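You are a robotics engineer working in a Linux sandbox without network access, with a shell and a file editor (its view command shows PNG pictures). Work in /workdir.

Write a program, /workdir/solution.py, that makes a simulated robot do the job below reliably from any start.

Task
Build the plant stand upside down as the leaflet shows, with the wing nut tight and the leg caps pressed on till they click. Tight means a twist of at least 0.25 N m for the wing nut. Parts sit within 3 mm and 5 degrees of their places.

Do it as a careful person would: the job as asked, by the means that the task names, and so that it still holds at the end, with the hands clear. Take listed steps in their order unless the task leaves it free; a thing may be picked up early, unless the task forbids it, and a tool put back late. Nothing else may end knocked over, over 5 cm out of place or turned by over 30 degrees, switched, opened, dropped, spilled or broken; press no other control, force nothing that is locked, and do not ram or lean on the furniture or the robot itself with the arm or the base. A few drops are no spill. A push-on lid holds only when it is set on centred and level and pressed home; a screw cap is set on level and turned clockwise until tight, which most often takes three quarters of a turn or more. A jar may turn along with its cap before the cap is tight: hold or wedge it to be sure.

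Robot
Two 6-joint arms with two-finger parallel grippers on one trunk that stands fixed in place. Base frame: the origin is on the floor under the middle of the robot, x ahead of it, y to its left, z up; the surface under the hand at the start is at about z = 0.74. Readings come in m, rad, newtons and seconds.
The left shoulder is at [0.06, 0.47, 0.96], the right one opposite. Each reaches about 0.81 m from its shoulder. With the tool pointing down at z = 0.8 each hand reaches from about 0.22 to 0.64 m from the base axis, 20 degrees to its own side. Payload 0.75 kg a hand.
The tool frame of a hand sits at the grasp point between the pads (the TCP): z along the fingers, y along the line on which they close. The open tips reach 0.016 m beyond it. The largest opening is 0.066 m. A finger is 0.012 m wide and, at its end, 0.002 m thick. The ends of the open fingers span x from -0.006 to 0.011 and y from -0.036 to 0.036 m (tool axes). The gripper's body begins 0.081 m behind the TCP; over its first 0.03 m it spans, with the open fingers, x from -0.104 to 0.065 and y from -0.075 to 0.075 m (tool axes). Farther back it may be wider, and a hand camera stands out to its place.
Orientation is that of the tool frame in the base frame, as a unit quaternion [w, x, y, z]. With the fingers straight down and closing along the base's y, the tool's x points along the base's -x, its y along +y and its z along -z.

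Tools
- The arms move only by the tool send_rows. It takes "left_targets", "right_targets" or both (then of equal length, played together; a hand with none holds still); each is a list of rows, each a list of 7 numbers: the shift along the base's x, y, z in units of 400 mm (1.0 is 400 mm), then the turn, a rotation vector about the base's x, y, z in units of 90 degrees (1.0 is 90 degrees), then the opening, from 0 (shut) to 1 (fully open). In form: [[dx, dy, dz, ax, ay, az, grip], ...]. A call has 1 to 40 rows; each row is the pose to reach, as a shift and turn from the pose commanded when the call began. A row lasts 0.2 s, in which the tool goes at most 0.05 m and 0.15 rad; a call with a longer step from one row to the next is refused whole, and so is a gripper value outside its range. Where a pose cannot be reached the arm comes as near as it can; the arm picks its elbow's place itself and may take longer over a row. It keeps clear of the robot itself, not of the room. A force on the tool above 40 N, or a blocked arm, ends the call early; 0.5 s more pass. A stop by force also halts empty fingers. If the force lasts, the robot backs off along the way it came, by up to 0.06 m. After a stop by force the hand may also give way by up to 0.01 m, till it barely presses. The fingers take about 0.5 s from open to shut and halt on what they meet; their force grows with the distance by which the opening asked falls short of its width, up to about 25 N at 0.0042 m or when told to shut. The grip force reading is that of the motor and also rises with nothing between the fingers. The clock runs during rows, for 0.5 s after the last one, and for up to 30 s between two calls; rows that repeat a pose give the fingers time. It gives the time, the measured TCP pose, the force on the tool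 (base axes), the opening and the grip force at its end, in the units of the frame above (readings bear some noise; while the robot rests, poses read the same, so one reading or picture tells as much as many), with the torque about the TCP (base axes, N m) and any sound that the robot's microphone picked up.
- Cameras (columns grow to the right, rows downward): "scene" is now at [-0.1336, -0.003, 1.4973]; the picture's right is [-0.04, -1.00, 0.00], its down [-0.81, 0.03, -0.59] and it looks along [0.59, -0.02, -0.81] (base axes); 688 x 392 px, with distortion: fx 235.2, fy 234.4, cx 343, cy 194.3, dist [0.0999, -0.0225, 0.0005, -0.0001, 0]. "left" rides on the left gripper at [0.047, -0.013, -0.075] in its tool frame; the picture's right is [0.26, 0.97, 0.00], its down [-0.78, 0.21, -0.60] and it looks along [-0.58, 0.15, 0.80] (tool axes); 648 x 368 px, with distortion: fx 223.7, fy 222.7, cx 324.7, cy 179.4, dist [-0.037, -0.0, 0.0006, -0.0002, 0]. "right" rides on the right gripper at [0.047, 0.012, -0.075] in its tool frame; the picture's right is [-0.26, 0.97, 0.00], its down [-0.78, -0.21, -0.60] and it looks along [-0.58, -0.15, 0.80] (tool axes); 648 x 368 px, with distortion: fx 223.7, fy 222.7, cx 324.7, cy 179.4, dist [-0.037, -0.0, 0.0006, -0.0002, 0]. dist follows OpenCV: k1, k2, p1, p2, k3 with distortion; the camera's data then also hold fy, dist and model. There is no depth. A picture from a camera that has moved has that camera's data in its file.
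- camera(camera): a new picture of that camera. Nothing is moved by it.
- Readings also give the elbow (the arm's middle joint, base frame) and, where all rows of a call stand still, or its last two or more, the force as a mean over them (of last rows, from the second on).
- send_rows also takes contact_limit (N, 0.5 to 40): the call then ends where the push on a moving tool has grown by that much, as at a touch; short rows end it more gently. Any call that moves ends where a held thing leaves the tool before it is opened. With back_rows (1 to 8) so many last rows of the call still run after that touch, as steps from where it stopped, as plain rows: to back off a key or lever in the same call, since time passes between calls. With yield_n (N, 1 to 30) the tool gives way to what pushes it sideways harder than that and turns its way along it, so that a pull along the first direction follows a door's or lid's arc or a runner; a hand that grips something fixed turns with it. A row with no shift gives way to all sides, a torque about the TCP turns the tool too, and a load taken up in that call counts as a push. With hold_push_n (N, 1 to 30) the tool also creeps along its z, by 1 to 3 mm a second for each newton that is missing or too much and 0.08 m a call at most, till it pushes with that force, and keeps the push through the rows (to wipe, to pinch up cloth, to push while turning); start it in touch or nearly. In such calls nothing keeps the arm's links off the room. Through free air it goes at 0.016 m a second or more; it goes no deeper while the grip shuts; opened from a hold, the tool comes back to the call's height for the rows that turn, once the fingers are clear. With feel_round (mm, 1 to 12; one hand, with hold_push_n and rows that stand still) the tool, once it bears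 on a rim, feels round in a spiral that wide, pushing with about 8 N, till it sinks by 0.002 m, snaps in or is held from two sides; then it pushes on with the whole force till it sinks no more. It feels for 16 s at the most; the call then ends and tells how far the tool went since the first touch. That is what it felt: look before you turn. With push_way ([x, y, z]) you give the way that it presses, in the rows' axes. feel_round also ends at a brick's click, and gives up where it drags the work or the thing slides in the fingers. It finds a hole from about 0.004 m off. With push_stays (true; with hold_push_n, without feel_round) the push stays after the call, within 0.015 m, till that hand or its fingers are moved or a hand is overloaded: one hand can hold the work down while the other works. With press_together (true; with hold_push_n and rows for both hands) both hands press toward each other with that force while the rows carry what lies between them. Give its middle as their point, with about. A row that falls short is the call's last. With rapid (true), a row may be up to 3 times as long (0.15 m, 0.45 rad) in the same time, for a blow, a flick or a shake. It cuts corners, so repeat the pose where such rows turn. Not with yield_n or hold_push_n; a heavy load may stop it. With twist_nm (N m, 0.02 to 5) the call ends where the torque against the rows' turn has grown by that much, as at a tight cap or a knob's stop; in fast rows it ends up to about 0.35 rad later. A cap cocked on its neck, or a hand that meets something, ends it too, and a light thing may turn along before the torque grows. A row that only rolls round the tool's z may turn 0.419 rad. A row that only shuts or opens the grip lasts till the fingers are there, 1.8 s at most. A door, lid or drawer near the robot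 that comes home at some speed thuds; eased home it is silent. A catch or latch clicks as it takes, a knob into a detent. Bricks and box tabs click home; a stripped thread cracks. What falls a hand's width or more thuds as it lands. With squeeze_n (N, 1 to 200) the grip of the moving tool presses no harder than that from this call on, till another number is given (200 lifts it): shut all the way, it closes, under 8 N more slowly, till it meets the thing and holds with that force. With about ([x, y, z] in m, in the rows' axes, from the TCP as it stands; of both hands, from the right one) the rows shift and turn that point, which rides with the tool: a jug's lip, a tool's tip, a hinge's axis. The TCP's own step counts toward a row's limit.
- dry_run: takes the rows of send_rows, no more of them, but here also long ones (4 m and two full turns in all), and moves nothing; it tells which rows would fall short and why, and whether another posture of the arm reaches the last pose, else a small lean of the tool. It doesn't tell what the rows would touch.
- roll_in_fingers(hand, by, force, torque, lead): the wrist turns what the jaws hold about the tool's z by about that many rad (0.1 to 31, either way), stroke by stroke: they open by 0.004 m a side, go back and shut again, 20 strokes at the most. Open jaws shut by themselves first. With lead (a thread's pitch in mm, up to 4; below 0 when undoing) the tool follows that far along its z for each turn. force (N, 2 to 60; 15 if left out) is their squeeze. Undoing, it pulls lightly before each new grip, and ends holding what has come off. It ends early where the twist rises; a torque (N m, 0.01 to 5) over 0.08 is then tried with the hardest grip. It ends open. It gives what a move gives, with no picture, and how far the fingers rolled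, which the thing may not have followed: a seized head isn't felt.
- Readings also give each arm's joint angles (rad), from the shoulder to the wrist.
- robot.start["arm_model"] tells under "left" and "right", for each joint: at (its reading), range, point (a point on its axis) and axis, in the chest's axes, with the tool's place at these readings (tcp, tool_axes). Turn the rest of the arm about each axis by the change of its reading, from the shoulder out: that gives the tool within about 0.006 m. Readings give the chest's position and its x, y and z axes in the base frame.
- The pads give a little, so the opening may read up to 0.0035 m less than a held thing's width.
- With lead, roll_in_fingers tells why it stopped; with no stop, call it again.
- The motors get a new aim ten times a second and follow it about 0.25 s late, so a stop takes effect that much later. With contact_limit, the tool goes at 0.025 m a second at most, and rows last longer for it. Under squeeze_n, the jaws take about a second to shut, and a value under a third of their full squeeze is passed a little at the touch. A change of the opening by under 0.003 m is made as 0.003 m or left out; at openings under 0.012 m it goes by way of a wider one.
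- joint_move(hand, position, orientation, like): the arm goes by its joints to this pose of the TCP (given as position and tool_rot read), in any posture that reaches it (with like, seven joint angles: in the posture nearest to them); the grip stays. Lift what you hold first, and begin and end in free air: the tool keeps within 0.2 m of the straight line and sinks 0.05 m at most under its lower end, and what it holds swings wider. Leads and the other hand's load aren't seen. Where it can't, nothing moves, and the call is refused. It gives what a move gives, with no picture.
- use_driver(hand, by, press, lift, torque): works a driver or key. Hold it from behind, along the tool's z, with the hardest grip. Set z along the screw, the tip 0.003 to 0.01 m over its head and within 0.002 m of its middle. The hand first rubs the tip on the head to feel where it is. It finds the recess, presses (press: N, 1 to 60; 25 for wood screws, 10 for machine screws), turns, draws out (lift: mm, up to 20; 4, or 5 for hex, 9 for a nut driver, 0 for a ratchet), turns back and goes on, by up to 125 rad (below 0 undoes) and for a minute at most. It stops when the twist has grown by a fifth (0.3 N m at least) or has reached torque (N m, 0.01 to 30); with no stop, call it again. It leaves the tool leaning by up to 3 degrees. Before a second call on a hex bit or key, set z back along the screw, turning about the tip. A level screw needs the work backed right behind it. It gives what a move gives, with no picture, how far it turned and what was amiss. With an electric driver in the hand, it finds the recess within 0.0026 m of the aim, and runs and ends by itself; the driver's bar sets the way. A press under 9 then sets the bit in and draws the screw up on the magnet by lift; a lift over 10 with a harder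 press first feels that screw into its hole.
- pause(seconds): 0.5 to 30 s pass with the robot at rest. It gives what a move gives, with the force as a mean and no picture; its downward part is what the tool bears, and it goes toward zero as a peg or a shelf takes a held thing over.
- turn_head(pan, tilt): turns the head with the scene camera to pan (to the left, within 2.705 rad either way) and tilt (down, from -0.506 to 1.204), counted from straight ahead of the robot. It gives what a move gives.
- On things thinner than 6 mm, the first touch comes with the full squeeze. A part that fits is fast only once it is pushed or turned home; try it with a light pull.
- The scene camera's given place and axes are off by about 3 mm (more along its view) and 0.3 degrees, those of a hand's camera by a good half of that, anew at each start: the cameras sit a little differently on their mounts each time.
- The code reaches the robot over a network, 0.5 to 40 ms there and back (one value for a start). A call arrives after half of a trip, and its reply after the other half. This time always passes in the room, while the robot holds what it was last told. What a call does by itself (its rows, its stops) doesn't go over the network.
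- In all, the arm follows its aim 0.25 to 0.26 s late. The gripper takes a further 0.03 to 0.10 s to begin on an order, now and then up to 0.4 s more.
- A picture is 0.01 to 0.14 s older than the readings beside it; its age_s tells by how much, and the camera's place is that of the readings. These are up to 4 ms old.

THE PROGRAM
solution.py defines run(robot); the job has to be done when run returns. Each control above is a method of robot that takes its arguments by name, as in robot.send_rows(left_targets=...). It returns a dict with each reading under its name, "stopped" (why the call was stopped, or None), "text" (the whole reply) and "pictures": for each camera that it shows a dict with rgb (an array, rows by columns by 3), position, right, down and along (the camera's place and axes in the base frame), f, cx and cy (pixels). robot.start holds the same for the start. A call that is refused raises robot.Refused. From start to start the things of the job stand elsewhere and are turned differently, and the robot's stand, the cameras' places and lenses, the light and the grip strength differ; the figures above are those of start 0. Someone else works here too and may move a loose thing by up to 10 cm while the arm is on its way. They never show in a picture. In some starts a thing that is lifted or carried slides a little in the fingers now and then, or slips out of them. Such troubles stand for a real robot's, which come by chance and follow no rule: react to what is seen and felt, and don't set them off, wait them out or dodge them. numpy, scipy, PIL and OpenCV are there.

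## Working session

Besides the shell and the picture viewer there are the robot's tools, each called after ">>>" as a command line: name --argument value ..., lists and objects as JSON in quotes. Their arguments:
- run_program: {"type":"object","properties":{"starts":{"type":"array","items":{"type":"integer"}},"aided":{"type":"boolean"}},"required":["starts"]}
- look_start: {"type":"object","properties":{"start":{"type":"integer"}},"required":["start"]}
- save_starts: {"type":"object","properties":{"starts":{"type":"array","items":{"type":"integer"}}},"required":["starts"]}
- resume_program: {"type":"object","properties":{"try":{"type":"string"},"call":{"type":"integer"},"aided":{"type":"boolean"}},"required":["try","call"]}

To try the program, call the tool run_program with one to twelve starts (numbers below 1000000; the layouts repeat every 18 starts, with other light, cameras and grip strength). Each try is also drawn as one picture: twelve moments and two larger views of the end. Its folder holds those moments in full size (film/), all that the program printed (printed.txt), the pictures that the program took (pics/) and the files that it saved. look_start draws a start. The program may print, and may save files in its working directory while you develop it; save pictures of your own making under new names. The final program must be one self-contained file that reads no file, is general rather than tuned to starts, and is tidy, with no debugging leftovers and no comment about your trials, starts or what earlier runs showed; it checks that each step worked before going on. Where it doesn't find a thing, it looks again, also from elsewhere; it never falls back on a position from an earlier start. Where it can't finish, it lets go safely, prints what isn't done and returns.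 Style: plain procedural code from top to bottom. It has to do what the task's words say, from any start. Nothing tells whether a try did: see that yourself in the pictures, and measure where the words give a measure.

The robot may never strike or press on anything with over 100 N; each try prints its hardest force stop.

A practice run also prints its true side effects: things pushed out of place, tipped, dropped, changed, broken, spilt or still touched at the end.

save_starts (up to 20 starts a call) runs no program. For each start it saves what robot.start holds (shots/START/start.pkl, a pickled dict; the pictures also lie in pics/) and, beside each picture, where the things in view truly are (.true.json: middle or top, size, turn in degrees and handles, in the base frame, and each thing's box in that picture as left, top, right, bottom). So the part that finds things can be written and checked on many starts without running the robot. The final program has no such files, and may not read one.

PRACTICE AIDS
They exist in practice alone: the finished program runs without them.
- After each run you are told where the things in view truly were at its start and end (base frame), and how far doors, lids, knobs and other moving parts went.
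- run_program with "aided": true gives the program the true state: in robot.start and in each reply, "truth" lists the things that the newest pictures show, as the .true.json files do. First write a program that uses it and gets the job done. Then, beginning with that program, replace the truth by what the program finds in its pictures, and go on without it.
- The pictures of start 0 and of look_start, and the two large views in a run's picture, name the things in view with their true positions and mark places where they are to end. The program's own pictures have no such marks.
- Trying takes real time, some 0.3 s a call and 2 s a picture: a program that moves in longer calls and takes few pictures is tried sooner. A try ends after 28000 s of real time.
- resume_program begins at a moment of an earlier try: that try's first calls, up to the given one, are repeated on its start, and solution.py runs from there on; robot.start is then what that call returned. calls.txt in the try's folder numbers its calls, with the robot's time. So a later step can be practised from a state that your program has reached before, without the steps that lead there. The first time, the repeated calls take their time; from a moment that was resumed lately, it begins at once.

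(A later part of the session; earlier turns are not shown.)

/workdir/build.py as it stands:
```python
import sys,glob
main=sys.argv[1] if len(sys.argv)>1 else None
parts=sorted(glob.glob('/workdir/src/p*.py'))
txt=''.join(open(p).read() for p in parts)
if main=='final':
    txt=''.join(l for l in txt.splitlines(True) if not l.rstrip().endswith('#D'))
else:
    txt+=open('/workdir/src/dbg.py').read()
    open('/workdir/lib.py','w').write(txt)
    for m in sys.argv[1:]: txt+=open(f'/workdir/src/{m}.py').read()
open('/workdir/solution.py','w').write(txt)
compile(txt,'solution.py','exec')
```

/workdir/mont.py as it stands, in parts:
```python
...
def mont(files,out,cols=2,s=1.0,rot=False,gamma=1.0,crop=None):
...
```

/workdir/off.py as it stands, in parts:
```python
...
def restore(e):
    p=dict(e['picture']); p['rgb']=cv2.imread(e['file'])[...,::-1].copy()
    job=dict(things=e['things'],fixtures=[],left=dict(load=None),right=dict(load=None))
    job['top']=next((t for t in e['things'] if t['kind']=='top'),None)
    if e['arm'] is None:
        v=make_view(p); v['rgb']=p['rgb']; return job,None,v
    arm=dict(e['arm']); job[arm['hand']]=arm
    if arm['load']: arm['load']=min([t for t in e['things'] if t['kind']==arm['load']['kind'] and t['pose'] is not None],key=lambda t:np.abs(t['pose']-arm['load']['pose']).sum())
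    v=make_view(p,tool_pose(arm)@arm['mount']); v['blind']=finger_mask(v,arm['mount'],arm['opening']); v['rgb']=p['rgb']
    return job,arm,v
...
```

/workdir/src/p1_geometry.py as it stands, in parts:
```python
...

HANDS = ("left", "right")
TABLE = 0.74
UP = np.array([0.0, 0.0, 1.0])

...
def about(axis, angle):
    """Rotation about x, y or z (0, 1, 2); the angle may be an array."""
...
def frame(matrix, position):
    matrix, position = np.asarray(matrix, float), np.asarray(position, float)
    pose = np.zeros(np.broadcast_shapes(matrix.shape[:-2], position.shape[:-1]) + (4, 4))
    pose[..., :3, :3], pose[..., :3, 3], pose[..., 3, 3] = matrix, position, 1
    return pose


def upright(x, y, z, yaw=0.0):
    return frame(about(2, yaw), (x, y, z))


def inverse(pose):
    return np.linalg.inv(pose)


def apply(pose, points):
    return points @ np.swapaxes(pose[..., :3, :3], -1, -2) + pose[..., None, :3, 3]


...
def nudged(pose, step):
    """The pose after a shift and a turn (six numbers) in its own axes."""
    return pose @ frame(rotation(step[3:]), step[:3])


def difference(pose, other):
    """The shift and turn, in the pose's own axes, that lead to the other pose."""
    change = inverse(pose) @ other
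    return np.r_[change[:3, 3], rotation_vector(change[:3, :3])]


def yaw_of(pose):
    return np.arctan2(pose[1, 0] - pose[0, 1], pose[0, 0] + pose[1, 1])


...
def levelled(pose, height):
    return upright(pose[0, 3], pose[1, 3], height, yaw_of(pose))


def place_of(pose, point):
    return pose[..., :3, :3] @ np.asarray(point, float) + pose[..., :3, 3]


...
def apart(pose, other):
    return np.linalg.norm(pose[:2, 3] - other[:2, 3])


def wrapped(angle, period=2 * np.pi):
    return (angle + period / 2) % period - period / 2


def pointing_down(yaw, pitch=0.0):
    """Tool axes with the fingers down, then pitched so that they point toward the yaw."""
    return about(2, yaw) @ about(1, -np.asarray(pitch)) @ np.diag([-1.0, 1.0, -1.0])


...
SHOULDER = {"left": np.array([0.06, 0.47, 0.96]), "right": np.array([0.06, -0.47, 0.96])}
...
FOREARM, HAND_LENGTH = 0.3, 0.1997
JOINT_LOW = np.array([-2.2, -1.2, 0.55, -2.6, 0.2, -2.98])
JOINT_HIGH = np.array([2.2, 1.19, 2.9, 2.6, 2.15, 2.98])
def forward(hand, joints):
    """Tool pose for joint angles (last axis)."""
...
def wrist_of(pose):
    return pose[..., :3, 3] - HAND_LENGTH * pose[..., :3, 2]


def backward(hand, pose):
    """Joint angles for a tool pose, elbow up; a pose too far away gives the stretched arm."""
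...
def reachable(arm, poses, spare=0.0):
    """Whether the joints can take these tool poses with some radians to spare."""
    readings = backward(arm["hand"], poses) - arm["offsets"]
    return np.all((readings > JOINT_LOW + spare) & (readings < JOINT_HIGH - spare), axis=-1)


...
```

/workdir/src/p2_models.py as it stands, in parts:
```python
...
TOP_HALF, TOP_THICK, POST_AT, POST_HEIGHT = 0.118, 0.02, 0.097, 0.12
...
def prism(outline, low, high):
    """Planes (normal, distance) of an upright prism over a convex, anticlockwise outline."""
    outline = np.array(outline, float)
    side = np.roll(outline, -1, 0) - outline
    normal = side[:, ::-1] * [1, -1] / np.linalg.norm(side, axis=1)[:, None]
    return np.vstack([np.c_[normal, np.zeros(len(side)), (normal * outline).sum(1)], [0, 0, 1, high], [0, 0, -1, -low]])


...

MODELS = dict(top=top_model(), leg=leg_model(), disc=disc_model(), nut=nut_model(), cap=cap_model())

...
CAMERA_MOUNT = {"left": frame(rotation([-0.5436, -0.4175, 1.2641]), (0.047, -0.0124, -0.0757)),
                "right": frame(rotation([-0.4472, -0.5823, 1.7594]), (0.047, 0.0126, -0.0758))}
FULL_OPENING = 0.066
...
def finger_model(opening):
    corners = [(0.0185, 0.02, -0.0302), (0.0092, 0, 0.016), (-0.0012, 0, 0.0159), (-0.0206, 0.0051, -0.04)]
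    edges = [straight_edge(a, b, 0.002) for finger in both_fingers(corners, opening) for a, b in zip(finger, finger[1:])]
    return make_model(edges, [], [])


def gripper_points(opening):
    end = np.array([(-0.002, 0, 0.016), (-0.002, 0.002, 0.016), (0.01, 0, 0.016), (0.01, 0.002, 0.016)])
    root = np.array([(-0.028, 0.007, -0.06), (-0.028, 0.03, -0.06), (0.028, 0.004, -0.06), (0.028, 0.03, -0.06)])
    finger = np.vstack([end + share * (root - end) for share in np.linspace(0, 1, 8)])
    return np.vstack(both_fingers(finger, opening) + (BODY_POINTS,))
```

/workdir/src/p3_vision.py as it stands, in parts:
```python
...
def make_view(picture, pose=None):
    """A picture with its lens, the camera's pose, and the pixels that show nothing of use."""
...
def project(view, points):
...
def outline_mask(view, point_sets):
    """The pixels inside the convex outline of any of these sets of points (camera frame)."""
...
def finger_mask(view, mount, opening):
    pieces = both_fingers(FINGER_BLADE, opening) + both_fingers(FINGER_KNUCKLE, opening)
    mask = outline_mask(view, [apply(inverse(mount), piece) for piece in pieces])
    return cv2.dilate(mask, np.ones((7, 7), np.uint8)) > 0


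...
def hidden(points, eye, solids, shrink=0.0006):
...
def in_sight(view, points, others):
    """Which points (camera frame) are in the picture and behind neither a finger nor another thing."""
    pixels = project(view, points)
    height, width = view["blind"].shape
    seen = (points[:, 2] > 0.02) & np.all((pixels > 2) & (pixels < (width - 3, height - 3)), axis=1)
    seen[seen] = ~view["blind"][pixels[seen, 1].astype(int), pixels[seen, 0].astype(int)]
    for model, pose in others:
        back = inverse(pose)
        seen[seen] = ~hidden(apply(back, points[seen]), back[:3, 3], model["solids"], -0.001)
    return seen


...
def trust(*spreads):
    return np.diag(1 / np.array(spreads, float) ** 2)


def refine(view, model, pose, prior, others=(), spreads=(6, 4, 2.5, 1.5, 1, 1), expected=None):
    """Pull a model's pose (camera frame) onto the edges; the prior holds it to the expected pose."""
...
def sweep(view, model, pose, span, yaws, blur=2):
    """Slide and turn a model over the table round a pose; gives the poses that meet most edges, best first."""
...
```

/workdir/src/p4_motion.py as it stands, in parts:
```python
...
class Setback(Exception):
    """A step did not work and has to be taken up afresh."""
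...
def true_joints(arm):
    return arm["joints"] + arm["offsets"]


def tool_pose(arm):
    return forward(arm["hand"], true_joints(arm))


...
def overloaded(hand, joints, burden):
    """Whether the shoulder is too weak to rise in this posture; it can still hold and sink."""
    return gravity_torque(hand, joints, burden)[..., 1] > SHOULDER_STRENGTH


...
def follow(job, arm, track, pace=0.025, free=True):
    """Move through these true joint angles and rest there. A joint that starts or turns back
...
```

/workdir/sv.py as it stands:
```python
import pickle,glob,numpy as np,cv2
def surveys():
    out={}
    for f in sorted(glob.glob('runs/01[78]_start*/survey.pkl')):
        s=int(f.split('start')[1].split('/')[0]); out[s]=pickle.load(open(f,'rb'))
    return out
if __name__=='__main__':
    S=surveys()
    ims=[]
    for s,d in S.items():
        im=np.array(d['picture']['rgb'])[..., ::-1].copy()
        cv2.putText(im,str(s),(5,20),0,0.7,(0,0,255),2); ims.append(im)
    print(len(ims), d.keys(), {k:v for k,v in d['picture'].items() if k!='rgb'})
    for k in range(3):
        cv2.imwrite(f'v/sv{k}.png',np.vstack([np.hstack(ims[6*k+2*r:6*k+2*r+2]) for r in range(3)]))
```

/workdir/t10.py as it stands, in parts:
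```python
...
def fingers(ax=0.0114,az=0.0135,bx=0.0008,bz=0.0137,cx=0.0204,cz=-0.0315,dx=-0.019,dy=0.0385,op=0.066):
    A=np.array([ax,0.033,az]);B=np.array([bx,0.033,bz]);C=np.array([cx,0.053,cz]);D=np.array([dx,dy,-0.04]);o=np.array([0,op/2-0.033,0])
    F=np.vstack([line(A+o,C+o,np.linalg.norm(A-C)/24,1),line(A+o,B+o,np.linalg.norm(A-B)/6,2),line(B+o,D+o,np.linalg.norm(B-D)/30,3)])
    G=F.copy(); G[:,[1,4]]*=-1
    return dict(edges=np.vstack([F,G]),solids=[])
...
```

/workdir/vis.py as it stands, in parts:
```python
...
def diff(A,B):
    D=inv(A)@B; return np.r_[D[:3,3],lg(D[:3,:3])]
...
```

```bash
cd /workdir; rm src/p5_look.py; cat > src/p5_ways.py <<'E'
# ---------------------------------------------------------------- keeping clear
# A block is a list of boxes with a pose.

TRUNK = ([(-0.3, 0.14, -0.6, 0.6, 0.0, 0.95)], np.eye(4))


def obstacles(job, without=()):
    things = [thing for thing in job["things"] if thing["pose"] is not None and all(thing is not other for other in without)]
    return [(thing["model"]["boxes"], thing["pose"]) for thing in things] + job["fixtures"] + [TRUNK]


def clearance(blocks, points):
    """For each set of points (sets, points, 3), the distance to the nearest box, up to 5 cm."""
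    gap = np.full(len(points), 0.05)
    low, high = points.min(1) - 0.05, points.max(1) + 0.05
    for boxes, pose in blocks:
        boxes = np.array(boxes)
        first, last = boxes[:, ::2].min(0), boxes[:, 1::2].max(0)
        middle, half = place_of(pose, (first + last) / 2), np.abs(pose[:3, :3]) @ (last - first) / 2
        sets = np.flatnonzero(np.all((high > middle - half) & (low < middle + half), axis=1))
        local = apply(inverse(pose), points[sets])
        near = np.all((local > first - 0.05) & (local < last + 0.05), axis=-1)
        local, distance = local[near], 0.05
        for box in boxes:
            outside = np.maximum(box[::2] - local, local - box[1::2])
            distance = np.minimum(distance, np.linalg.norm(np.maximum(outside, 0), axis=1) + np.minimum(outside.max(1), 0))
        np.minimum.at(gap, sets[np.nonzero(near)[0]], distance)
    return gap


def room(blocks, poses, points):
    """Clearance of points that ride with the tool, from the table too."""
    placed = apply(poses, points)
    return np.minimum(clearance(blocks, placed), placed[..., 2].min(1) - TABLE)


def hand_points(arm):
    points = gripper_points(max(arm["opening"], arm["grip"] * FULL_OPENING))
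    return np.vstack([points, apply(arm["hold"], arm["load"]["model"]["points"])]) if arm["load"] else points


def route(arm, start, goal, height, side, timing):
    """Joint angles along a way that rises, swings round the shoulder by a point to one side, and sinks."""
    hand, shoulder = arm["hand"], SHOULDER[arm["hand"]]
    ends = forward(hand, np.array([start, goal]))[:, :3, 3] - shoulder
    share = np.linspace(0, 1, 25)
    across = np.interp(share, (0.12, 0.88), (0, 1))
    bearing = np.interp(across, (0, 1), np.arctan2(ends[:, 1], ends[:, 0]))
    places = np.interp(across, (0, 1), np.hypot(ends[:, 0], ends[:, 1]))[:, None] * about(2, bearing)[..., 0]
    places += np.interp(across, (0, 0.4, 0.6, 1), (0, 1, 1, 0))[:, None] * side
    if height < 0:
        places[:, 2] = np.interp(share, (0.2, 0.45, 0.55, 0.8), (ends[0, 2], *[ends[:, 2].min()] * 2, ends[1, 2]))
    else:
        places[:, 2] = np.interp(share, (0, 0.12, 0.88, 1), (ends[0, 2], *[ends[:, 2].max() + height] * 2, ends[1, 2]))
    axes = forward(hand, start + np.interp(share, timing, (0, 1))[:, None] * (goal - start))[:, :3, :3]
    wrists = places - HAND_LENGTH * axes[..., 2]
    longest = np.linalg.norm(wrist_of(forward(hand, JOINT_LOW + arm["offsets"])) - shoulder)
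    radius = np.linalg.norm(wrists[:, :2], axis=1)
    wrists[:, :2] *= (np.clip(radius, 0.2, np.sqrt(np.maximum(longest ** 2 - wrists[:, 2] ** 2, 0.04))) / radius)[:, None]
    track = backward(hand, frame(axes, shoulder + wrists + HAND_LENGTH * axes[..., 2]))
    track[0], track[-1] = start, goal
    return track


def drivable(arm, track):
    readings, steps = track[1:-1] - arm["offsets"], np.diff(track, axis=0)
    if np.abs(steps).max() > 1.6 or np.any((readings < JOINT_LOW - 0.02) | (readings > JOINT_HIGH + 0.02)):
        return False
    return arm["burden"][0] < 0.3 or np.minimum(steps[:, 1], 0) @ overloaded(arm["hand"], track[:-1], arm["burden"]) > -0.012


def find_way(job, arm, goal):
    """The cheapest way with room to spare; a load is carried low."""
    hand, blocks, points = arm["hand"], obstacles(job, [arm["load"]]), hand_points(arm)
    start, end = true_joints(arm), backward(hand, goal)
    sides = [np.zeros(3)] + [reach * about(2, angle)[:, 0] for reach in (0.06, 0.13) for angle in np.arange(8) * np.pi / 4]
    options = [(max(height, -0.01) * (3 if arm["load"] else 0.3) + np.linalg.norm(side) + 0.01 * k, height, side, timing)
               for height in (-1, 0, 0.015, 0.035, 0.07, 0.11, 0.15, 0.2) for side in sides
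               for k, timing in enumerate([(0.12, 0.88), (0.42, 0.58), (0.12, 0.4), (0.6, 0.88)])]
    ends = room(blocks, forward(hand, np.array([start, end])), points)
    best = (-0.007, None)
    for _, height, side, timing in sorted(options, key=lambda option: option[0]):
        track = route(arm, start, end, height, side, timing)
        if not drivable(arm, track):
            continue
        for count in (9, 25, 97):
            steps = np.linspace(0, len(track) - 1, count)
            poses = forward(hand, np.array([np.interp(steps, np.arange(len(track)), joint) for joint in track.T]).T)
            gone = np.linalg.norm(poses[:, None, :3] - poses[[0, -1], :3], axis=2) @ (0.05, 0.05, 0.05, 1)
            wanted = np.minimum((ends - 0.003 + 0.15 * gone).min(1), 0.012 if arm["load"] else 0.025)
            spare = (room(blocks, poses, points) - wanted).min()
            if spare <= best[0]:
                break
        else:
            best = (spare, track)
            if spare >= 0:
                break
    if best[1] is None:
        raise Setback("there is no free way for the %s arm" % hand)
    if best[0] < 0: note("tight way", hand, round(best[0], 4))  #D
    return best[1]


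def travel(job, arm, goal):
    """Go to a pose round whatever is in the way, with the other arm parked."""
    if not job[OTHER_HAND[arm["hand"]]]["parked"]:
        park(job, job[OTHER_HAND[arm["hand"]]])
    drive(job, arm, goal)


def drive(job, arm, goal):
    track = find_way(job, arm, goal)
    kept = [track[0]]
    for joints in track[1:-1]:
        if np.abs(joints - kept[-1]).max() > 0.02:
            kept.append(joints)
    arm["parked"] = False
    follow(job, arm, kept[1:] + [track[-1]], 0.025 if arm["load"] else 0.04)


def park(job, arm):
    """Fold the arm beside its shoulder, out of the scene camera's view."""
    if not arm["parked"]:
        outward = np.sign(SHOULDER[arm["hand"]][1]) * 0.55
        drive(job, arm, frame(pointing_down(outward), SHOULDER[arm["hand"]] + about(2, outward) @ (0.25, 0, 0.06)))
        arm["parked"] = True


E
cat > src/p6_look.py <<'E'
# ---------------------------------------------------------------- looking at known things

def hand_view(job, arm):
    picture = job["robot"].camera(camera=arm["hand"])["pictures"][arm["hand"]]
    view = make_view(picture, tool_pose(arm) @ arm["mount"])
    view["blind"] = finger_mask(view, arm["mount"], arm["opening"])
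    record(job, arm, picture)  #D
    return view


def scene_view(job):
    for hand in HANDS:
        park(job, job[hand])
    picture = job["robot"].camera(camera="scene")["pictures"]["scene"]
    record(job, None, picture)  #D
    return make_view(picture)


def calibrate_mount(arm, picture):
    """Find where the camera sits on the gripper from the outlines of the fingers."""
    arm["lens"] = make_view(picture)
    fit = refine(arm["lens"], finger_model(arm["opening"]), inverse(CAMERA_MOUNT[arm["hand"]]),
                 trust(0.0015, 0.0015, 0.002, 0.003, 0.003, 0.003), spreads=(8, 6, 4, 2.5, 1.5, 1))
    note("mount", round(fit["share"], 2))  #D
    if fit["share"] > 0.7:
        arm["mount"] = inverse(fit["pose"])
    return fit["share"] > 0.7


def neighbours(job, view, thing):
    """The other things, in the camera frame, as far as they can hide this one."""
    back, others = inverse(view["pose"]), []
    for other in job["things"]:
        holders = [job[hand] for hand in HANDS if job[hand]["load"] is other]
        pose = tool_pose(holders[0]) @ holders[0]["hold"] if holders else other["pose"]
        if other is not thing and pose is not None:
            others.append((other["model"]["solids"][other["kind"] == "top":], back @ pose))
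    return others


def resting_prior(pose, slack):
    """A thing at rest may be shifted and turned, but its height and tilt are nearly known."""
    axes = np.kron(np.eye(2), pose[:3, :3])
    return axes.T @ trust(0.02, 0.02, 0.003 * slack, 0.012 * slack, 0.012 * slack, 0.2) @ axes


def fit_resting(job, view, thing, pose, slack=1.0, model=None):
    """Fit a thing that rests near this pose; the result is in the base frame."""
    fit = refine(view, model or thing["model"], inverse(view["pose"]) @ pose, resting_prior(pose, slack), neighbours(job, view, thing))
    return dict(fit, pose=view["pose"] @ fit["pose"])


def convincing(fit):
    return fit["share"] > 0.66 and fit["count"] >= 25


def merit(fit):
    return fit["share"] ** 2 * fit["count"]


def search_near(job, view, thing, pose, span, turn, slack=1.0):
    """The best fit within this distance and turn of a pose."""
    yaws = np.linspace(-turn, turn, 1 + 2 * int(np.ceil(turn / (0.04 if thing["kind"] == "top" else 0.1))))
    return max((fit_resting(job, view, thing, trial, slack) for trial in sweep(view, thing["model"], pose, span, yaws)[:3]), key=merit)


def viewpoints(job, arm, target, distance, lowest):
    """Tool poses within reach from which the camera sees the target past the fingers."""
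    yaw, heading, lean = np.meshgrid(np.arange(16) * np.pi / 8, (-0.6, 0, 0.6), (0, 0.25, 0.5, 0.75, 1.0))
    outward = np.arctan2(*(target - SHOULDER[arm["hand"]])[1::-1]) + heading.ravel()
    axes = pointing_down(outward, lean.ravel()) @ about(2, yaw.ravel())
    poses = frame(axes, target - axes @ (arm["mount"][:3, 3] + distance * np.array([-0.26, 0, 0.966])))
    poses = poses[reachable(arm, poses, 0.08) & (poses[:, 2, 3] > lowest)]
    return poses[room(obstacles(job), poses, gripper_points(FULL_OPENING)) > 0.03] if len(poses) else poses


def solve_offsets(arm, sightings, top_pose):
    """The joint offsets and the top's place that best explain the sightings, and the worst misfit."""
    def misfits(values):
        top = nudged(top_pose, np.r_[values[6:8], 0, 0, 0, values[8]])
        errors = []
        for joints, seen in sightings:
            read, true = forward(arm["hand"], joints + values[:6]), top @ inverse(seen) @ inverse(arm["mount"])
            errors += [(true[:3, 3] - read[:3, 3]) / 0.0015, difference(read, true)[3:] / 0.005]
        return np.concatenate(errors + [values / (0.01, 0.02, 0.02, 0.02, 0.03, 0.07, 0.004, 0.004, 0.012)])

    values = np.zeros(9)
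    for _ in range(4):
        errors = misfits(values)
        slopes = np.array([misfits(values + step) - errors for step in 1e-5 * np.eye(9)]).T / 1e-5
        values = values - np.linalg.lstsq(slopes, errors, rcond=None)[0]
    return values[:6], nudged(top_pose, np.r_[values[6:8], 0, 0, 0, values[8]]), np.abs(misfits(values)).max()


def calibrate_arm(job, arm):
    """Look at the top from several postures and work out by how much the joints read wrong."""
    top, sightings = job["top"], []
    arm["offsets"], first_pose = np.zeros(6), top["pose"]
    poses = np.concatenate([viewpoints(job, arm, top["pose"][:3, 3], distance, 0.9) for distance in (0.26, 0.32, 0.38)])
    joints = backward(arm["hand"], poses)
    scaled = joints * (2, 2, 1, 1, 1, 0.5)
    chosen = [(np.abs(joints[:, [3, 5]]).sum(1) - joints[:, 4] + job["chance"].random(len(poses))).argmin()]
    while len(chosen) < 5:
        chosen.append(np.linalg.norm(scaled[:, None] - scaled[chosen], axis=2).min(1).argmax())
    for k in chosen[:1] + sorted(chosen[1:], key=lambda k: joints[k, 5]):
        if not reachable(arm, poses[k]):
            continue
        travel(job, arm, poses[k])
        view = hand_view(job, arm)
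        fit = search_near(job, view, top, top["pose"], 0.045, 0.16, slack=6)
        note("  calib", fit["count"], round(fit["share"], 2), end=" ")  #D
        if convincing(fit):
            sightings.append((arm["joints"], inverse(view["pose"]) @ fit["pose"]))
            arm["offsets"], top["pose"], misfit = solve_offsets(arm, sightings, first_pose)
            note(round(misfit, 1), mm(arm["offsets"]))  #D
    if len(sightings) < 3 or misfit > 6:
        arm["offsets"], top["pose"] = np.zeros(6), None
        raise Setback("the top is not where it was")
    arm["calibrated"] = True


E
python - <<'E'
p='/workdir/src/p3_vision.py'; s=open(p).read()
s=s.replace('''    for model, pose in others:
        back = inverse(pose)
        seen[seen] = ~hidden(apply(back, points[seen]), back[:3, 3], model["solids"], -0.001)
''','''    for solids, pose in others:
        back = inverse(pose)
        seen[seen] = ~hidden(apply(back, points[seen]), back[:3, 3], solids, -0.001)
''')
open(p,'w').write(s)
p='/workdir/src/p1_geometry.py'; s=open(p).read()
s=s.replace('''HANDS = ("left", "right")
''','''HANDS = ("left", "right")
OTHER_HAND = {"left": "right", "right": "left"}
''')
open(p,'w').write(s)
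p='/workdir/src/p2_models.py'; s=open(p).read()
s=s.replace('''MODELS = dict(top''','''def box_corners(box):
    return np.stack(np.meshgrid(box[:2], box[2:4], box[4:]), -1).reshape(-1, 3)


def placed_model(model, pose):
    """The model of a part in the frame of the stand."""
    axes, edges = pose[:3, :3].T, model["edges"]
    edges = np.c_[apply(pose, edges[:, :3]), edges[:, 3:6] @ axes, edges[:, 6], edges[:, 7:] @ axes]
    solids = [np.c_[planes[:, :3] @ axes, planes[:, 3] + planes[:, :3] @ axes @ pose[:3, 3]] for planes in model["solids"]]
    corners = [apply(pose, box_corners(box)) for box in model["boxes"]]
    return dict(model, edges=edges, solids=solids, boxes=[tuple(np.c_[box.min(0), box.max(0)].ravel()) for box in corners])


def joined_model(model, part):
    return dict(model, edges=np.vstack([model["edges"], part["edges"]]), solids=model["solids"] + part["solids"],
                boxes=model["boxes"] + part["boxes"])


MODELS = dict(top''')
open(p,'w').write(s)
E
cat > src/p7_survey.py <<'E'
# ---------------------------------------------------------------- finding things anywhere on the table
# Pictures are laid out on a ground grid. Patches of the right colour are tried with the models.

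CELL = 0.004
GROUND = np.stack(np.meshgrid(np.arange(0.12, 1.0, CELL), np.arange(-0.72, 0.72, CELL), [TABLE], indexing="ij"), -1)[:, :, 0]
GREEN, GREY, WARM = range(3)
TINTS = np.array([(0, 0), (0.22, 0.2), (0.38, -0.25)])
PATCHES = dict(top=(WARM, 0.16, 0.02), leg=(WARM, 0.06, 0.003), disc=(GREY, 0.06, 0.003), cap=(GREY, 0.02, 0.01), nut=(GREY, 0.02, 0.008))


def ground_pixels(view, height):
    """The pixel of each grid cell at this height, and whether the picture shows it."""
    points = apply(inverse(view["pose"]), GROUND.reshape(-1, 3) + UP * height)
    shown = in_sight(view, points, ()) & (np.hypot(points[:, 0], points[:, 1]) < 1.8 * points[:, 2])
    pixels = np.where(shown[:, None], np.rint(project(view, points)), 0).astype(int).reshape(GROUND.shape[:2] + (2,))
    return (pixels[..., 1], pixels[..., 0]), shown.reshape(GROUND.shape[:2])


def colours(view):
    """Each pixel as green, grey or warm, judged against the table's own tint."""
    if "colours" not in view:
        light = np.log(cv2.GaussianBlur(view["image"], (0, 0), 0.7) + 6)
        tint = light[..., [0, 2]] - light[..., 1:2]
        pixels, shown = ground_pixels(view, 0)
        table = tint[pixels][shown & (GROUND[..., 0] < 0.8) & (tint[pixels].max(2) < -0.06)]
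        tint -= np.median(table, 0) if len(table) > 100 else (-0.2, -0.22)
        view["colours"] = np.linalg.norm(tint[:, :, None] - TINTS, axis=3).argmin(2)
    return view["colours"]


def silhouettes(view, things):
    """The pixels that these things cover. The bare top counts as ground, but for its stud and pins."""
    back = inverse(view["pose"])
    corners = [apply(back @ thing["pose"], box_corners(np.add(box, (-0.003, 0.003) * 3)))
               for thing in things if thing["pose"] is not None for box in thing["model"]["boxes"]]
    return cv2.dilate(outline_mask(view, [box for box in corners if box[:, 2].min() > 0.02]), np.ones((3, 3), np.uint8)) > 0


def find_table(job, view):
    """The outline of the green table top, as far as it is seen."""
    pixels, shown = ground_pixels(view, 0)
    green = cv2.morphologyEx((shown & (colours(view)[pixels] == GREEN)).astype(np.uint8), cv2.MORPH_OPEN, np.ones((9, 9), np.uint8))
    _, labels, stats, _ = cv2.connectedComponentsWithStats(green)
    cells = GROUND[labels == 1 + stats[1:, cv2.CC_STAT_AREA].argmax()][:, :2]
    job["table"] = prism(cv2.convexHull(cells.astype(np.float32))[:, 0], 0, 1)[:-2]


def inside_table(job, points):
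    """How far points lie within the table's outline."""
    return (job["table"][:, 3] - points[..., :2] @ job["table"][:, :2].T).min(-1)


def find_fixtures(job, view):
    """Whatever else stands at the back of the table, as stepped boxes that lean back like the leaflet."""
    pixels, shown = ground_pixels(view, 0)
    other = shown & (colours(view)[pixels] != GREEN) & ~silhouettes(view, job["things"])[pixels] & (GROUND[..., 0] > 0.52)
    other = cv2.morphologyEx((other & (inside_table(job, GROUND) > 0.02)).astype(np.uint8), cv2.MORPH_OPEN, np.ones((19, 9), np.uint8))
    job["fixtures"] = []
    for column in range(0, GROUND.shape[1] - 10, 10):
        cells = GROUND[:, column:column + 10][other[:, column:column + 10] > 0]
        if len(cells):
            front, left, right = cells[:, 0].min(), cells[:, 1].min() - 0.01, cells[:, 1].max() + 0.01
            job["fixtures"].append(([(front + 0.018 * k, 1.1, left, right, TABLE, TABLE + 0.068 * (k + 1)) for k in range(4)], np.eye(4)))


def support_height(job, point):
    top = job["top"]["pose"]
    on_top = top is not None and np.abs(place_of(inverse(top), point)[:2]).max() < TOP_HALF
    return TABLE + TOP_THICK * on_top


def patches(job, view, kind):
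    """The middles of the patches that have this kind's colour and size and belong to nothing known."""
    colour, size, height = PATCHES[kind]
    known = [dict(thing, model=dict(boxes=thing["model"]["boxes"][thing["kind"] == "top" and colour == GREY:])) for thing in job["things"]]
    pixels, shown = ground_pixels(view, height)
    within = np.maximum(inside_table(job, GROUND), inside_table(job, GROUND + (0.1, 0, 0))) > 0.01
    cover = ((colours(view) == colour) & ~silhouettes(view, known))[pixels] & shown
    cells = int(size / CELL) | 1
    score = cv2.blur(cover.astype(np.float32), (cells, cells))
    score = cv2.GaussianBlur(score, (0, 0), cells / 5) - 0.7 * cv2.blur(score, (3 * cells, 3 * cells))
    score *= within & (GROUND[..., 0] < 0.76)
    found = []
    while len(found) < 8 and score.max() > 0.2:
        point = GROUND.reshape(-1, 3)[score.argmax()] + UP * height
        score[np.linalg.norm(GROUND - point, axis=2) < max(size, 0.026)] = 0
        eye = view["pose"][:3, 3]
        raised = point + (eye - point) * TOP_THICK / (eye - point)[2]
        if clearance(job["fixtures"] + [TRUNK], point[None, None])[0] > 0:
            found.append(raised if support_height(job, raised) > TABLE else point)
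    return found


def fit_patch(job, view, thing, point):
    model, kind = thing["model"], thing["kind"]
    height = TABLE + TOP_THICK if kind == "top" else support_height(job, point)
    pose = upright(*(point - model["middle"])[:2], height)
    return search_near(job, view, thing, pose, 0.03 if kind in ("top", "leg") else 0.014, model["period"] / 2)


def find_things(job, view, kinds):
    """Look in one picture for the things of these kinds whose places are not known."""
    for kind in kinds:
        missing = [thing for thing in job["things"] if thing["kind"] == kind and thing["pose"] is None]
        for point in patches(job, view, kind) if missing else ():
            fit = fit_patch(job, view, missing[0], point)
            note("   patch", kind, point.round(3), fit["count"], round(fit["share"], 2)) if VERBOSE else 0  #D
            pose = levelled(fit["pose"], support_height(job, point) if kind != "top" else TABLE + TOP_THICK)
            if convincing(fit) and clearance(obstacles(job), place_of(pose, missing[0]["model"]["middle"] + UP * 0.005)[None, None])[0] > 0.003:
                missing.pop(0)["pose"] = pose
            if not missing:
                break


E
cat > src/dbg.py <<'E'
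import pickle, time
LOG, LAGS, VERBOSE = [], [], False
def note(*a, **k):
    print(*a, **k)
def mm(x): return (np.array(x)*1000).round(1)
def light(t): return {k: v for k, v in t.items() if k != "model"}
def record(job, arm, picture):
    a = arm and {k: (light(v) if k == "load" and v else v) for k, v in arm.items() if k != "lens"}
    LOG.append(dict(n=len(LOG), call=job.get("calls"), hand=arm and arm["hand"], arm=a, things=[light(t) for t in job["things"]], built=list(job.get("built", [])),
                    table=job.get("table"), fixtures=job["fixtures"], picture={k: v for k, v in picture.items() if k != "rgb"}))
    job["calls"] = job.get("calls", -1) + 1
def save_log():
    pickle.dump(LOG, open("log.pkl", "wb")); pickle.dump(LAGS, open("lags.pkl", "wb"))
def truth_pose(t):
    R = about(2, np.radians(t['yaw'])); c = np.array(t['centre'], float); c[2] = t['foot_top_z'][0]
    if 'top' in t['name']: c[2] += 0.02
    if 'gold' in t['name']: c += R @ [-0.04, -0.04, 0]
    return frame(R, c)
KINDS = {'oak top': 'top', 'short gold leg': 'leg', 'clamp disc': 'disc', 'wing nut': 'nut', 'leg cap': 'cap'}
def truth_things(truth):
    out = []
    for t in truth:
        if t['name'] in KINDS:
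            P = truth_pose(t)
            if not any(o['kind'] == KINDS[t['name']] and apart(o['pose'], P) < 0.003 for o in out):
                out.append(dict(kind=KINDS[t['name']], pose=P, model=MODELS[KINDS[t['name']]]))
    return out
np.set_printoptions(precision=4, suppress=True, linewidth=200)
E
cat > c3.py <<'E'
import sys,time,lib
from off import *
from sv import surveys
S=surveys()
def newjob():
    job=dict(things=[dict(kind=k,pose=None,model=MODELS[k]) for k in ['top']+['leg']*4+['disc','nut']+['cap']*4],fixtures=[],left=dict(load=None),right=dict(load=None))
    job['top']=job['things'][0]; return job
if __name__=='__main__':
  lib.VERBOSE=len(sys.argv)>1
  ims=[]
  for s,d in S.items():
    if len(sys.argv)>1 and str(s) not in sys.argv: continue
    v=make_view(d['picture']); job=newjob(); t0=time.time()
    find_table(job,v); find_things(job,v,['top','leg']); find_fixtures(job,v); find_things(job,v,['disc','cap','nut'])
    T=truth_things(d['start']+d['truth']); o=[]
    for t in job['things']:
        if t['pose'] is None: o.append(t['kind']+':-'); continue
        c=[u for u in T if u['kind']==t['kind']]
        if not c: o.append(t['kind']+':?'); continue
        u=min(c,key=lambda u:apart(u['pose'],t['pose'])); per=t['model']['period'] or 1e-9
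        o.append('%s:%d/%d'%(t['kind'][0],1000*apart(u['pose'],t['pose']),np.degrees(wrapped(yaw_of(u['pose'])-yaw_of(t['pose']),per))))
    xs=np.arange(0.1,.5,.002); e=[xs[np.argmax(inside_table(job,np.c_[xs,xs*0+y])>0)].round(3) for y in(-.4,0,.4)]
    lf=[t for t in d['start']+d['truth'] if t['name']=='leaflet']
    print(s,'%.1fs'%(time.time()-t0),' '.join(o),'edge',*e,'front %.3f'%min(b[0][0][0] for b in job['fixtures']), lf and round(lf[0]['centre'][0]-.0965,3))
    px,sh=ground_pixels(v,0); im=np.ascontiguousarray(d['picture']['rgb'][px][...,::-1]); im[colours(v)[px]==GREY]//=2; im[np.abs(inside_table(job,GROUND))<0.003]=255
    im[clearance(job['fixtures'],(GROUND+UP*.01).reshape(-1,1,3)).reshape(im.shape[:2])<0,2]=255; ims.append(im[::-1,::-1])
  mont(ims,'v/a.png',4)
E
python build.py; python c3.py
```

```text
18 1.6s t:9/0 l:9/0 l:7/0 l:10/0 l:8/0 d:4/0 n:4/-5 c:9/12 c:9/3 c:7/0 c:10/10 edge 0.228 0.226 0.226 front 0.676 []
19 1.8s t:5/0 l:4/0 l:2/0 l:2/0 l:1/0 d:3/0 n:204/-8 c:1/7 c:2/-2 c:2/5 c:554/-31 edge 0.264 0.268 0.272 front 0.680 0.698
20 1.2s t:6/0 l:7/0 l:8/0 l:10/0 l:9/0 d:4/0 n:321/23 c:5/-3 c:6/-6 c:657/13 c:5/1 edge 0.32 0.318 0.318 front 0.776 []
21 1.5s t:3/0 l:4/0 l:3/0 l:5/0 l:4/0 d:8/0 n:9/-10 c:5/1 c:4/4 c:4/-4 c:726/-9 edge 0.262 0.26 0.26 front 0.696 []
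22 1.8s t:8/0 l:8/0 l:9/0 l:7/0 l:10/0 d:8/0 n:354/-32 c:7/0 c:7/3 c:9/-8 cap:- edge 0.274 0.274 0.274 front 0.692 []
23 1.7s t:1/0 l:2/0 l:1/0 l:3/0 l:2/0 d:3/0 n:1/0 c:3/10 c:2/1 c:2/0 cap:- edge 0.22 0.206 0.194 front 0.604 0.606
24 1.6s t:4/0 l:5/0 l:5/0 l:2/0 l:0/0 d:4/0 n:4/-1 c:1/-4 c:0/-9 c:343/35 c:0/0 edge 0.222 0.224 0.228 front 0.588 0.594
25 1.8s t:3/0 l:7/0 l:6/0 l:3/0 l:3/0 d:1/0 nut:- c:3/1 c:3/-3 c:3/3 c:410/22 edge 0.226 0.226 0.226 front 0.680 []
26 1.4s t:8/0 l:8/0 l:7/-1 l:8/0 l:9/0 d:7/0 n:8/-2 c:7/-4 c:7/4 c:8/0 c:8/5 edge 0.224 0.22 0.22 front 0.656 []
27 1.4s t:2/0 l:2/0 l:2/0 l:2/0 l:1/0 d:3/0 n:2/2 c:3/3 c:4/-7 c:5/-1 c:5/0 edge 0.19 0.204 0.218 front 0.616 []
28 1.4s t:8/0 l:8/0 l:8/0 l:7/0 l:10/0 d:7/0 n:565/87 c:7/5 c:505/-20 c:6/2 c:6/-2 edge 0.274 0.274 0.274 front 0.692 []
29 2.1s t:8/0 l:10/0 l:11/0 l:9/0 l:8/0 d:9/0 nut:- c:11/-1 c:12/0 c:12/2 cap:- edge 0.212 0.216 0.218 front 0.632 []
30 1.7s t:8/0 l:6/-1 l:10/-12 l:9/0 l:9/0 d:7/0 nut:- c:696/-27 c:7/-6 c:7/-9 c:647/-16 edge 0.268 0.268 0.266 front 0.704 []
31 1.6s t:2/0 l:3/0 l:4/0 l:1/0 l:1/0 d:6/0 n:3/-26 c:3/0 c:1/-1 c:2/-11 c:1/1 edge 0.224 0.218 0.214 front 0.672 []
32 1.8s t:6/0 l:5/0 l:6/0 l:8/0 l:6/0 d:5/0 n:120/-17 c:3/-5 cap:- cap:- cap:- edge 0.224 0.222 0.22 front 0.668 []
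33 1.7s t:2/0 l:4/0 l:2/0 l:6/0 l:2/0 d:4/0 n:354/79 c:1/4 c:488/-34 c:1/0 c:1/-3 edge 0.256 0.246 0.262 front 0.680 []
34 1.7s t:1/0 l:3/0 l:8/0 l:3/0 l:359/112 d:3/0 n:6/8 c:2/2 c:4/3 c:471/-9 c:3/2 edge 0.218 0.222 0.226 front 0.520 0.642
35 1.5s t:6/0 l:8/0 l:8/1 l:11/0 l:9/0 d:7/0 n:767/79 c:6/0 cap:- cap:- cap:- edge 0.224 0.226 0.228 front 0.700 []
```

```bash
cd /workdir; python - <<'E'
p='/workdir/src/p7_survey.py'; s=open(p).read()
i=s.index('def find_fixtures'); j=s.index('    job["fixtures"] = []')
s=s[:i]+'''def find_fixtures(job, view):
    """The white leaflet and what else stands at the back, as stepped boxes that lean back like the leaflet."""
    pixels, shown = ground_pixels(view, 0)
    colour, light, within = colours(view)[pixels], view["image"][pixels].mean(2), shown & (inside_table(job, GROUND) > 0.02)
    white = (colour == GREY) & (light > 1.5 * np.median(light[within & (colour == GREEN)])) & within
    white = cv2.morphologyEx(white.astype(np.uint8), cv2.MORPH_CLOSE, np.ones((11, 11), np.uint8))
    other = white | (within & (colour != GREEN) & (GROUND[..., 0] > 0.74))
    other = cv2.morphologyEx(other, cv2.MORPH_OPEN, np.ones((19, 9), np.uint8))
'''+s[j:]
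open(p,'w').write(s)
p='/workdir/src/p6_look.py'; s=open(p).read()
s=s.replace("0.07, 0.004, 0.004, 0.012)","0.07, 0.006, 0.006, 0.012)")
open(p,'w').write(s)
p='/workdir/c3.py'; s=open(p).read()
s=s.replace("find_things(job,v,['top','leg']); find_fixtures(job,v); find_things(job,v,['disc','cap','nut'])","find_fixtures(job,v); find_things(job,v,['top','leg','disc'])").replace("o.append(t['kind']+':-')","o.append('-')")
open(p,'w').write(s)
E
python build.py; python c3.py
```

```text
18 1.1s t:9/0 l:9/0 l:7/0 l:10/0 l:8/0 d:4/0 - - - - - edge 0.228 0.226 0.226 front 0.676 []
19 1.0s t:5/0 l:4/0 l:2/0 l:2/0 l:1/0 d:3/0 - - - - - edge 0.264 0.268 0.272 front 0.696 0.698
20 0.9s t:6/0 l:7/0 l:8/0 l:10/0 l:9/0 d:4/0 - - - - - edge 0.32 0.318 0.318 front 0.776 []
21 1.1s t:3/0 l:4/0 l:3/0 l:5/0 l:4/0 d:8/0 - - - - - edge 0.262 0.26 0.26 front 0.712 []
22 1.0s t:8/0 l:8/0 l:9/0 l:7/0 l:10/0 d:8/0 - - - - - edge 0.274 0.274 0.274 front 0.712 []
23 1.0s t:1/0 l:2/0 l:1/0 l:3/0 l:2/0 d:3/0 - - - - - edge 0.22 0.206 0.194 front 0.608 0.606
24 1.1s t:4/0 l:5/0 l:5/0 l:2/0 l:0/0 d:4/0 - - - - - edge 0.222 0.224 0.228 front 0.596 0.594
25 1.0s t:3/0 l:7/0 l:6/0 l:3/0 l:3/0 d:1/0 - - - - - edge 0.226 0.226 0.226 front 0.680 []
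26 1.0s t:8/0 l:8/0 l:7/-1 l:8/0 l:9/0 d:7/0 - - - - - edge 0.224 0.22 0.22 front 0.664 []
27 1.1s t:2/0 l:2/0 l:2/0 l:2/0 l:1/0 d:3/0 - - - - - edge 0.19 0.204 0.218 front 0.620 []
28 1.1s t:8/0 l:8/0 l:8/0 l:7/0 l:10/0 d:7/0 - - - - - edge 0.274 0.274 0.274 front 0.708 []
29 1.0s t:8/0 l:10/0 l:11/0 l:9/0 l:8/0 d:9/0 - - - - - edge 0.212 0.216 0.218 front 0.640 []
30 1.0s t:8/0 l:6/-1 l:10/-12 l:9/0 l:9/0 d:7/0 - - - - - edge 0.268 0.268 0.266 front 0.704 []
31 1.1s t:2/0 l:3/0 l:4/0 l:1/0 l:1/0 d:6/0 - - - - - edge 0.224 0.218 0.214 front 0.672 []
32 1.1s t:6/0 l:5/0 l:6/0 l:8/0 l:6/0 d:5/0 - - - - - edge 0.224 0.222 0.22 front 0.692 []
33 1.1s t:2/0 l:4/0 l:2/0 l:6/0 l:2/0 d:4/0 - - - - - edge 0.256 0.246 0.262 front 0.704 []
34 1.1s t:1/0 l:3/0 l:8/0 l:3/0 l:359/112 d:3/0 - - - - - edge 0.218 0.222 0.226 front 0.636 0.642
35 1.0s t:6/0 l:8/0 l:8/1 l:11/0 l:9/0 d:7/0 - - - - - edge 0.224 0.226 0.228 front 0.712 []
```

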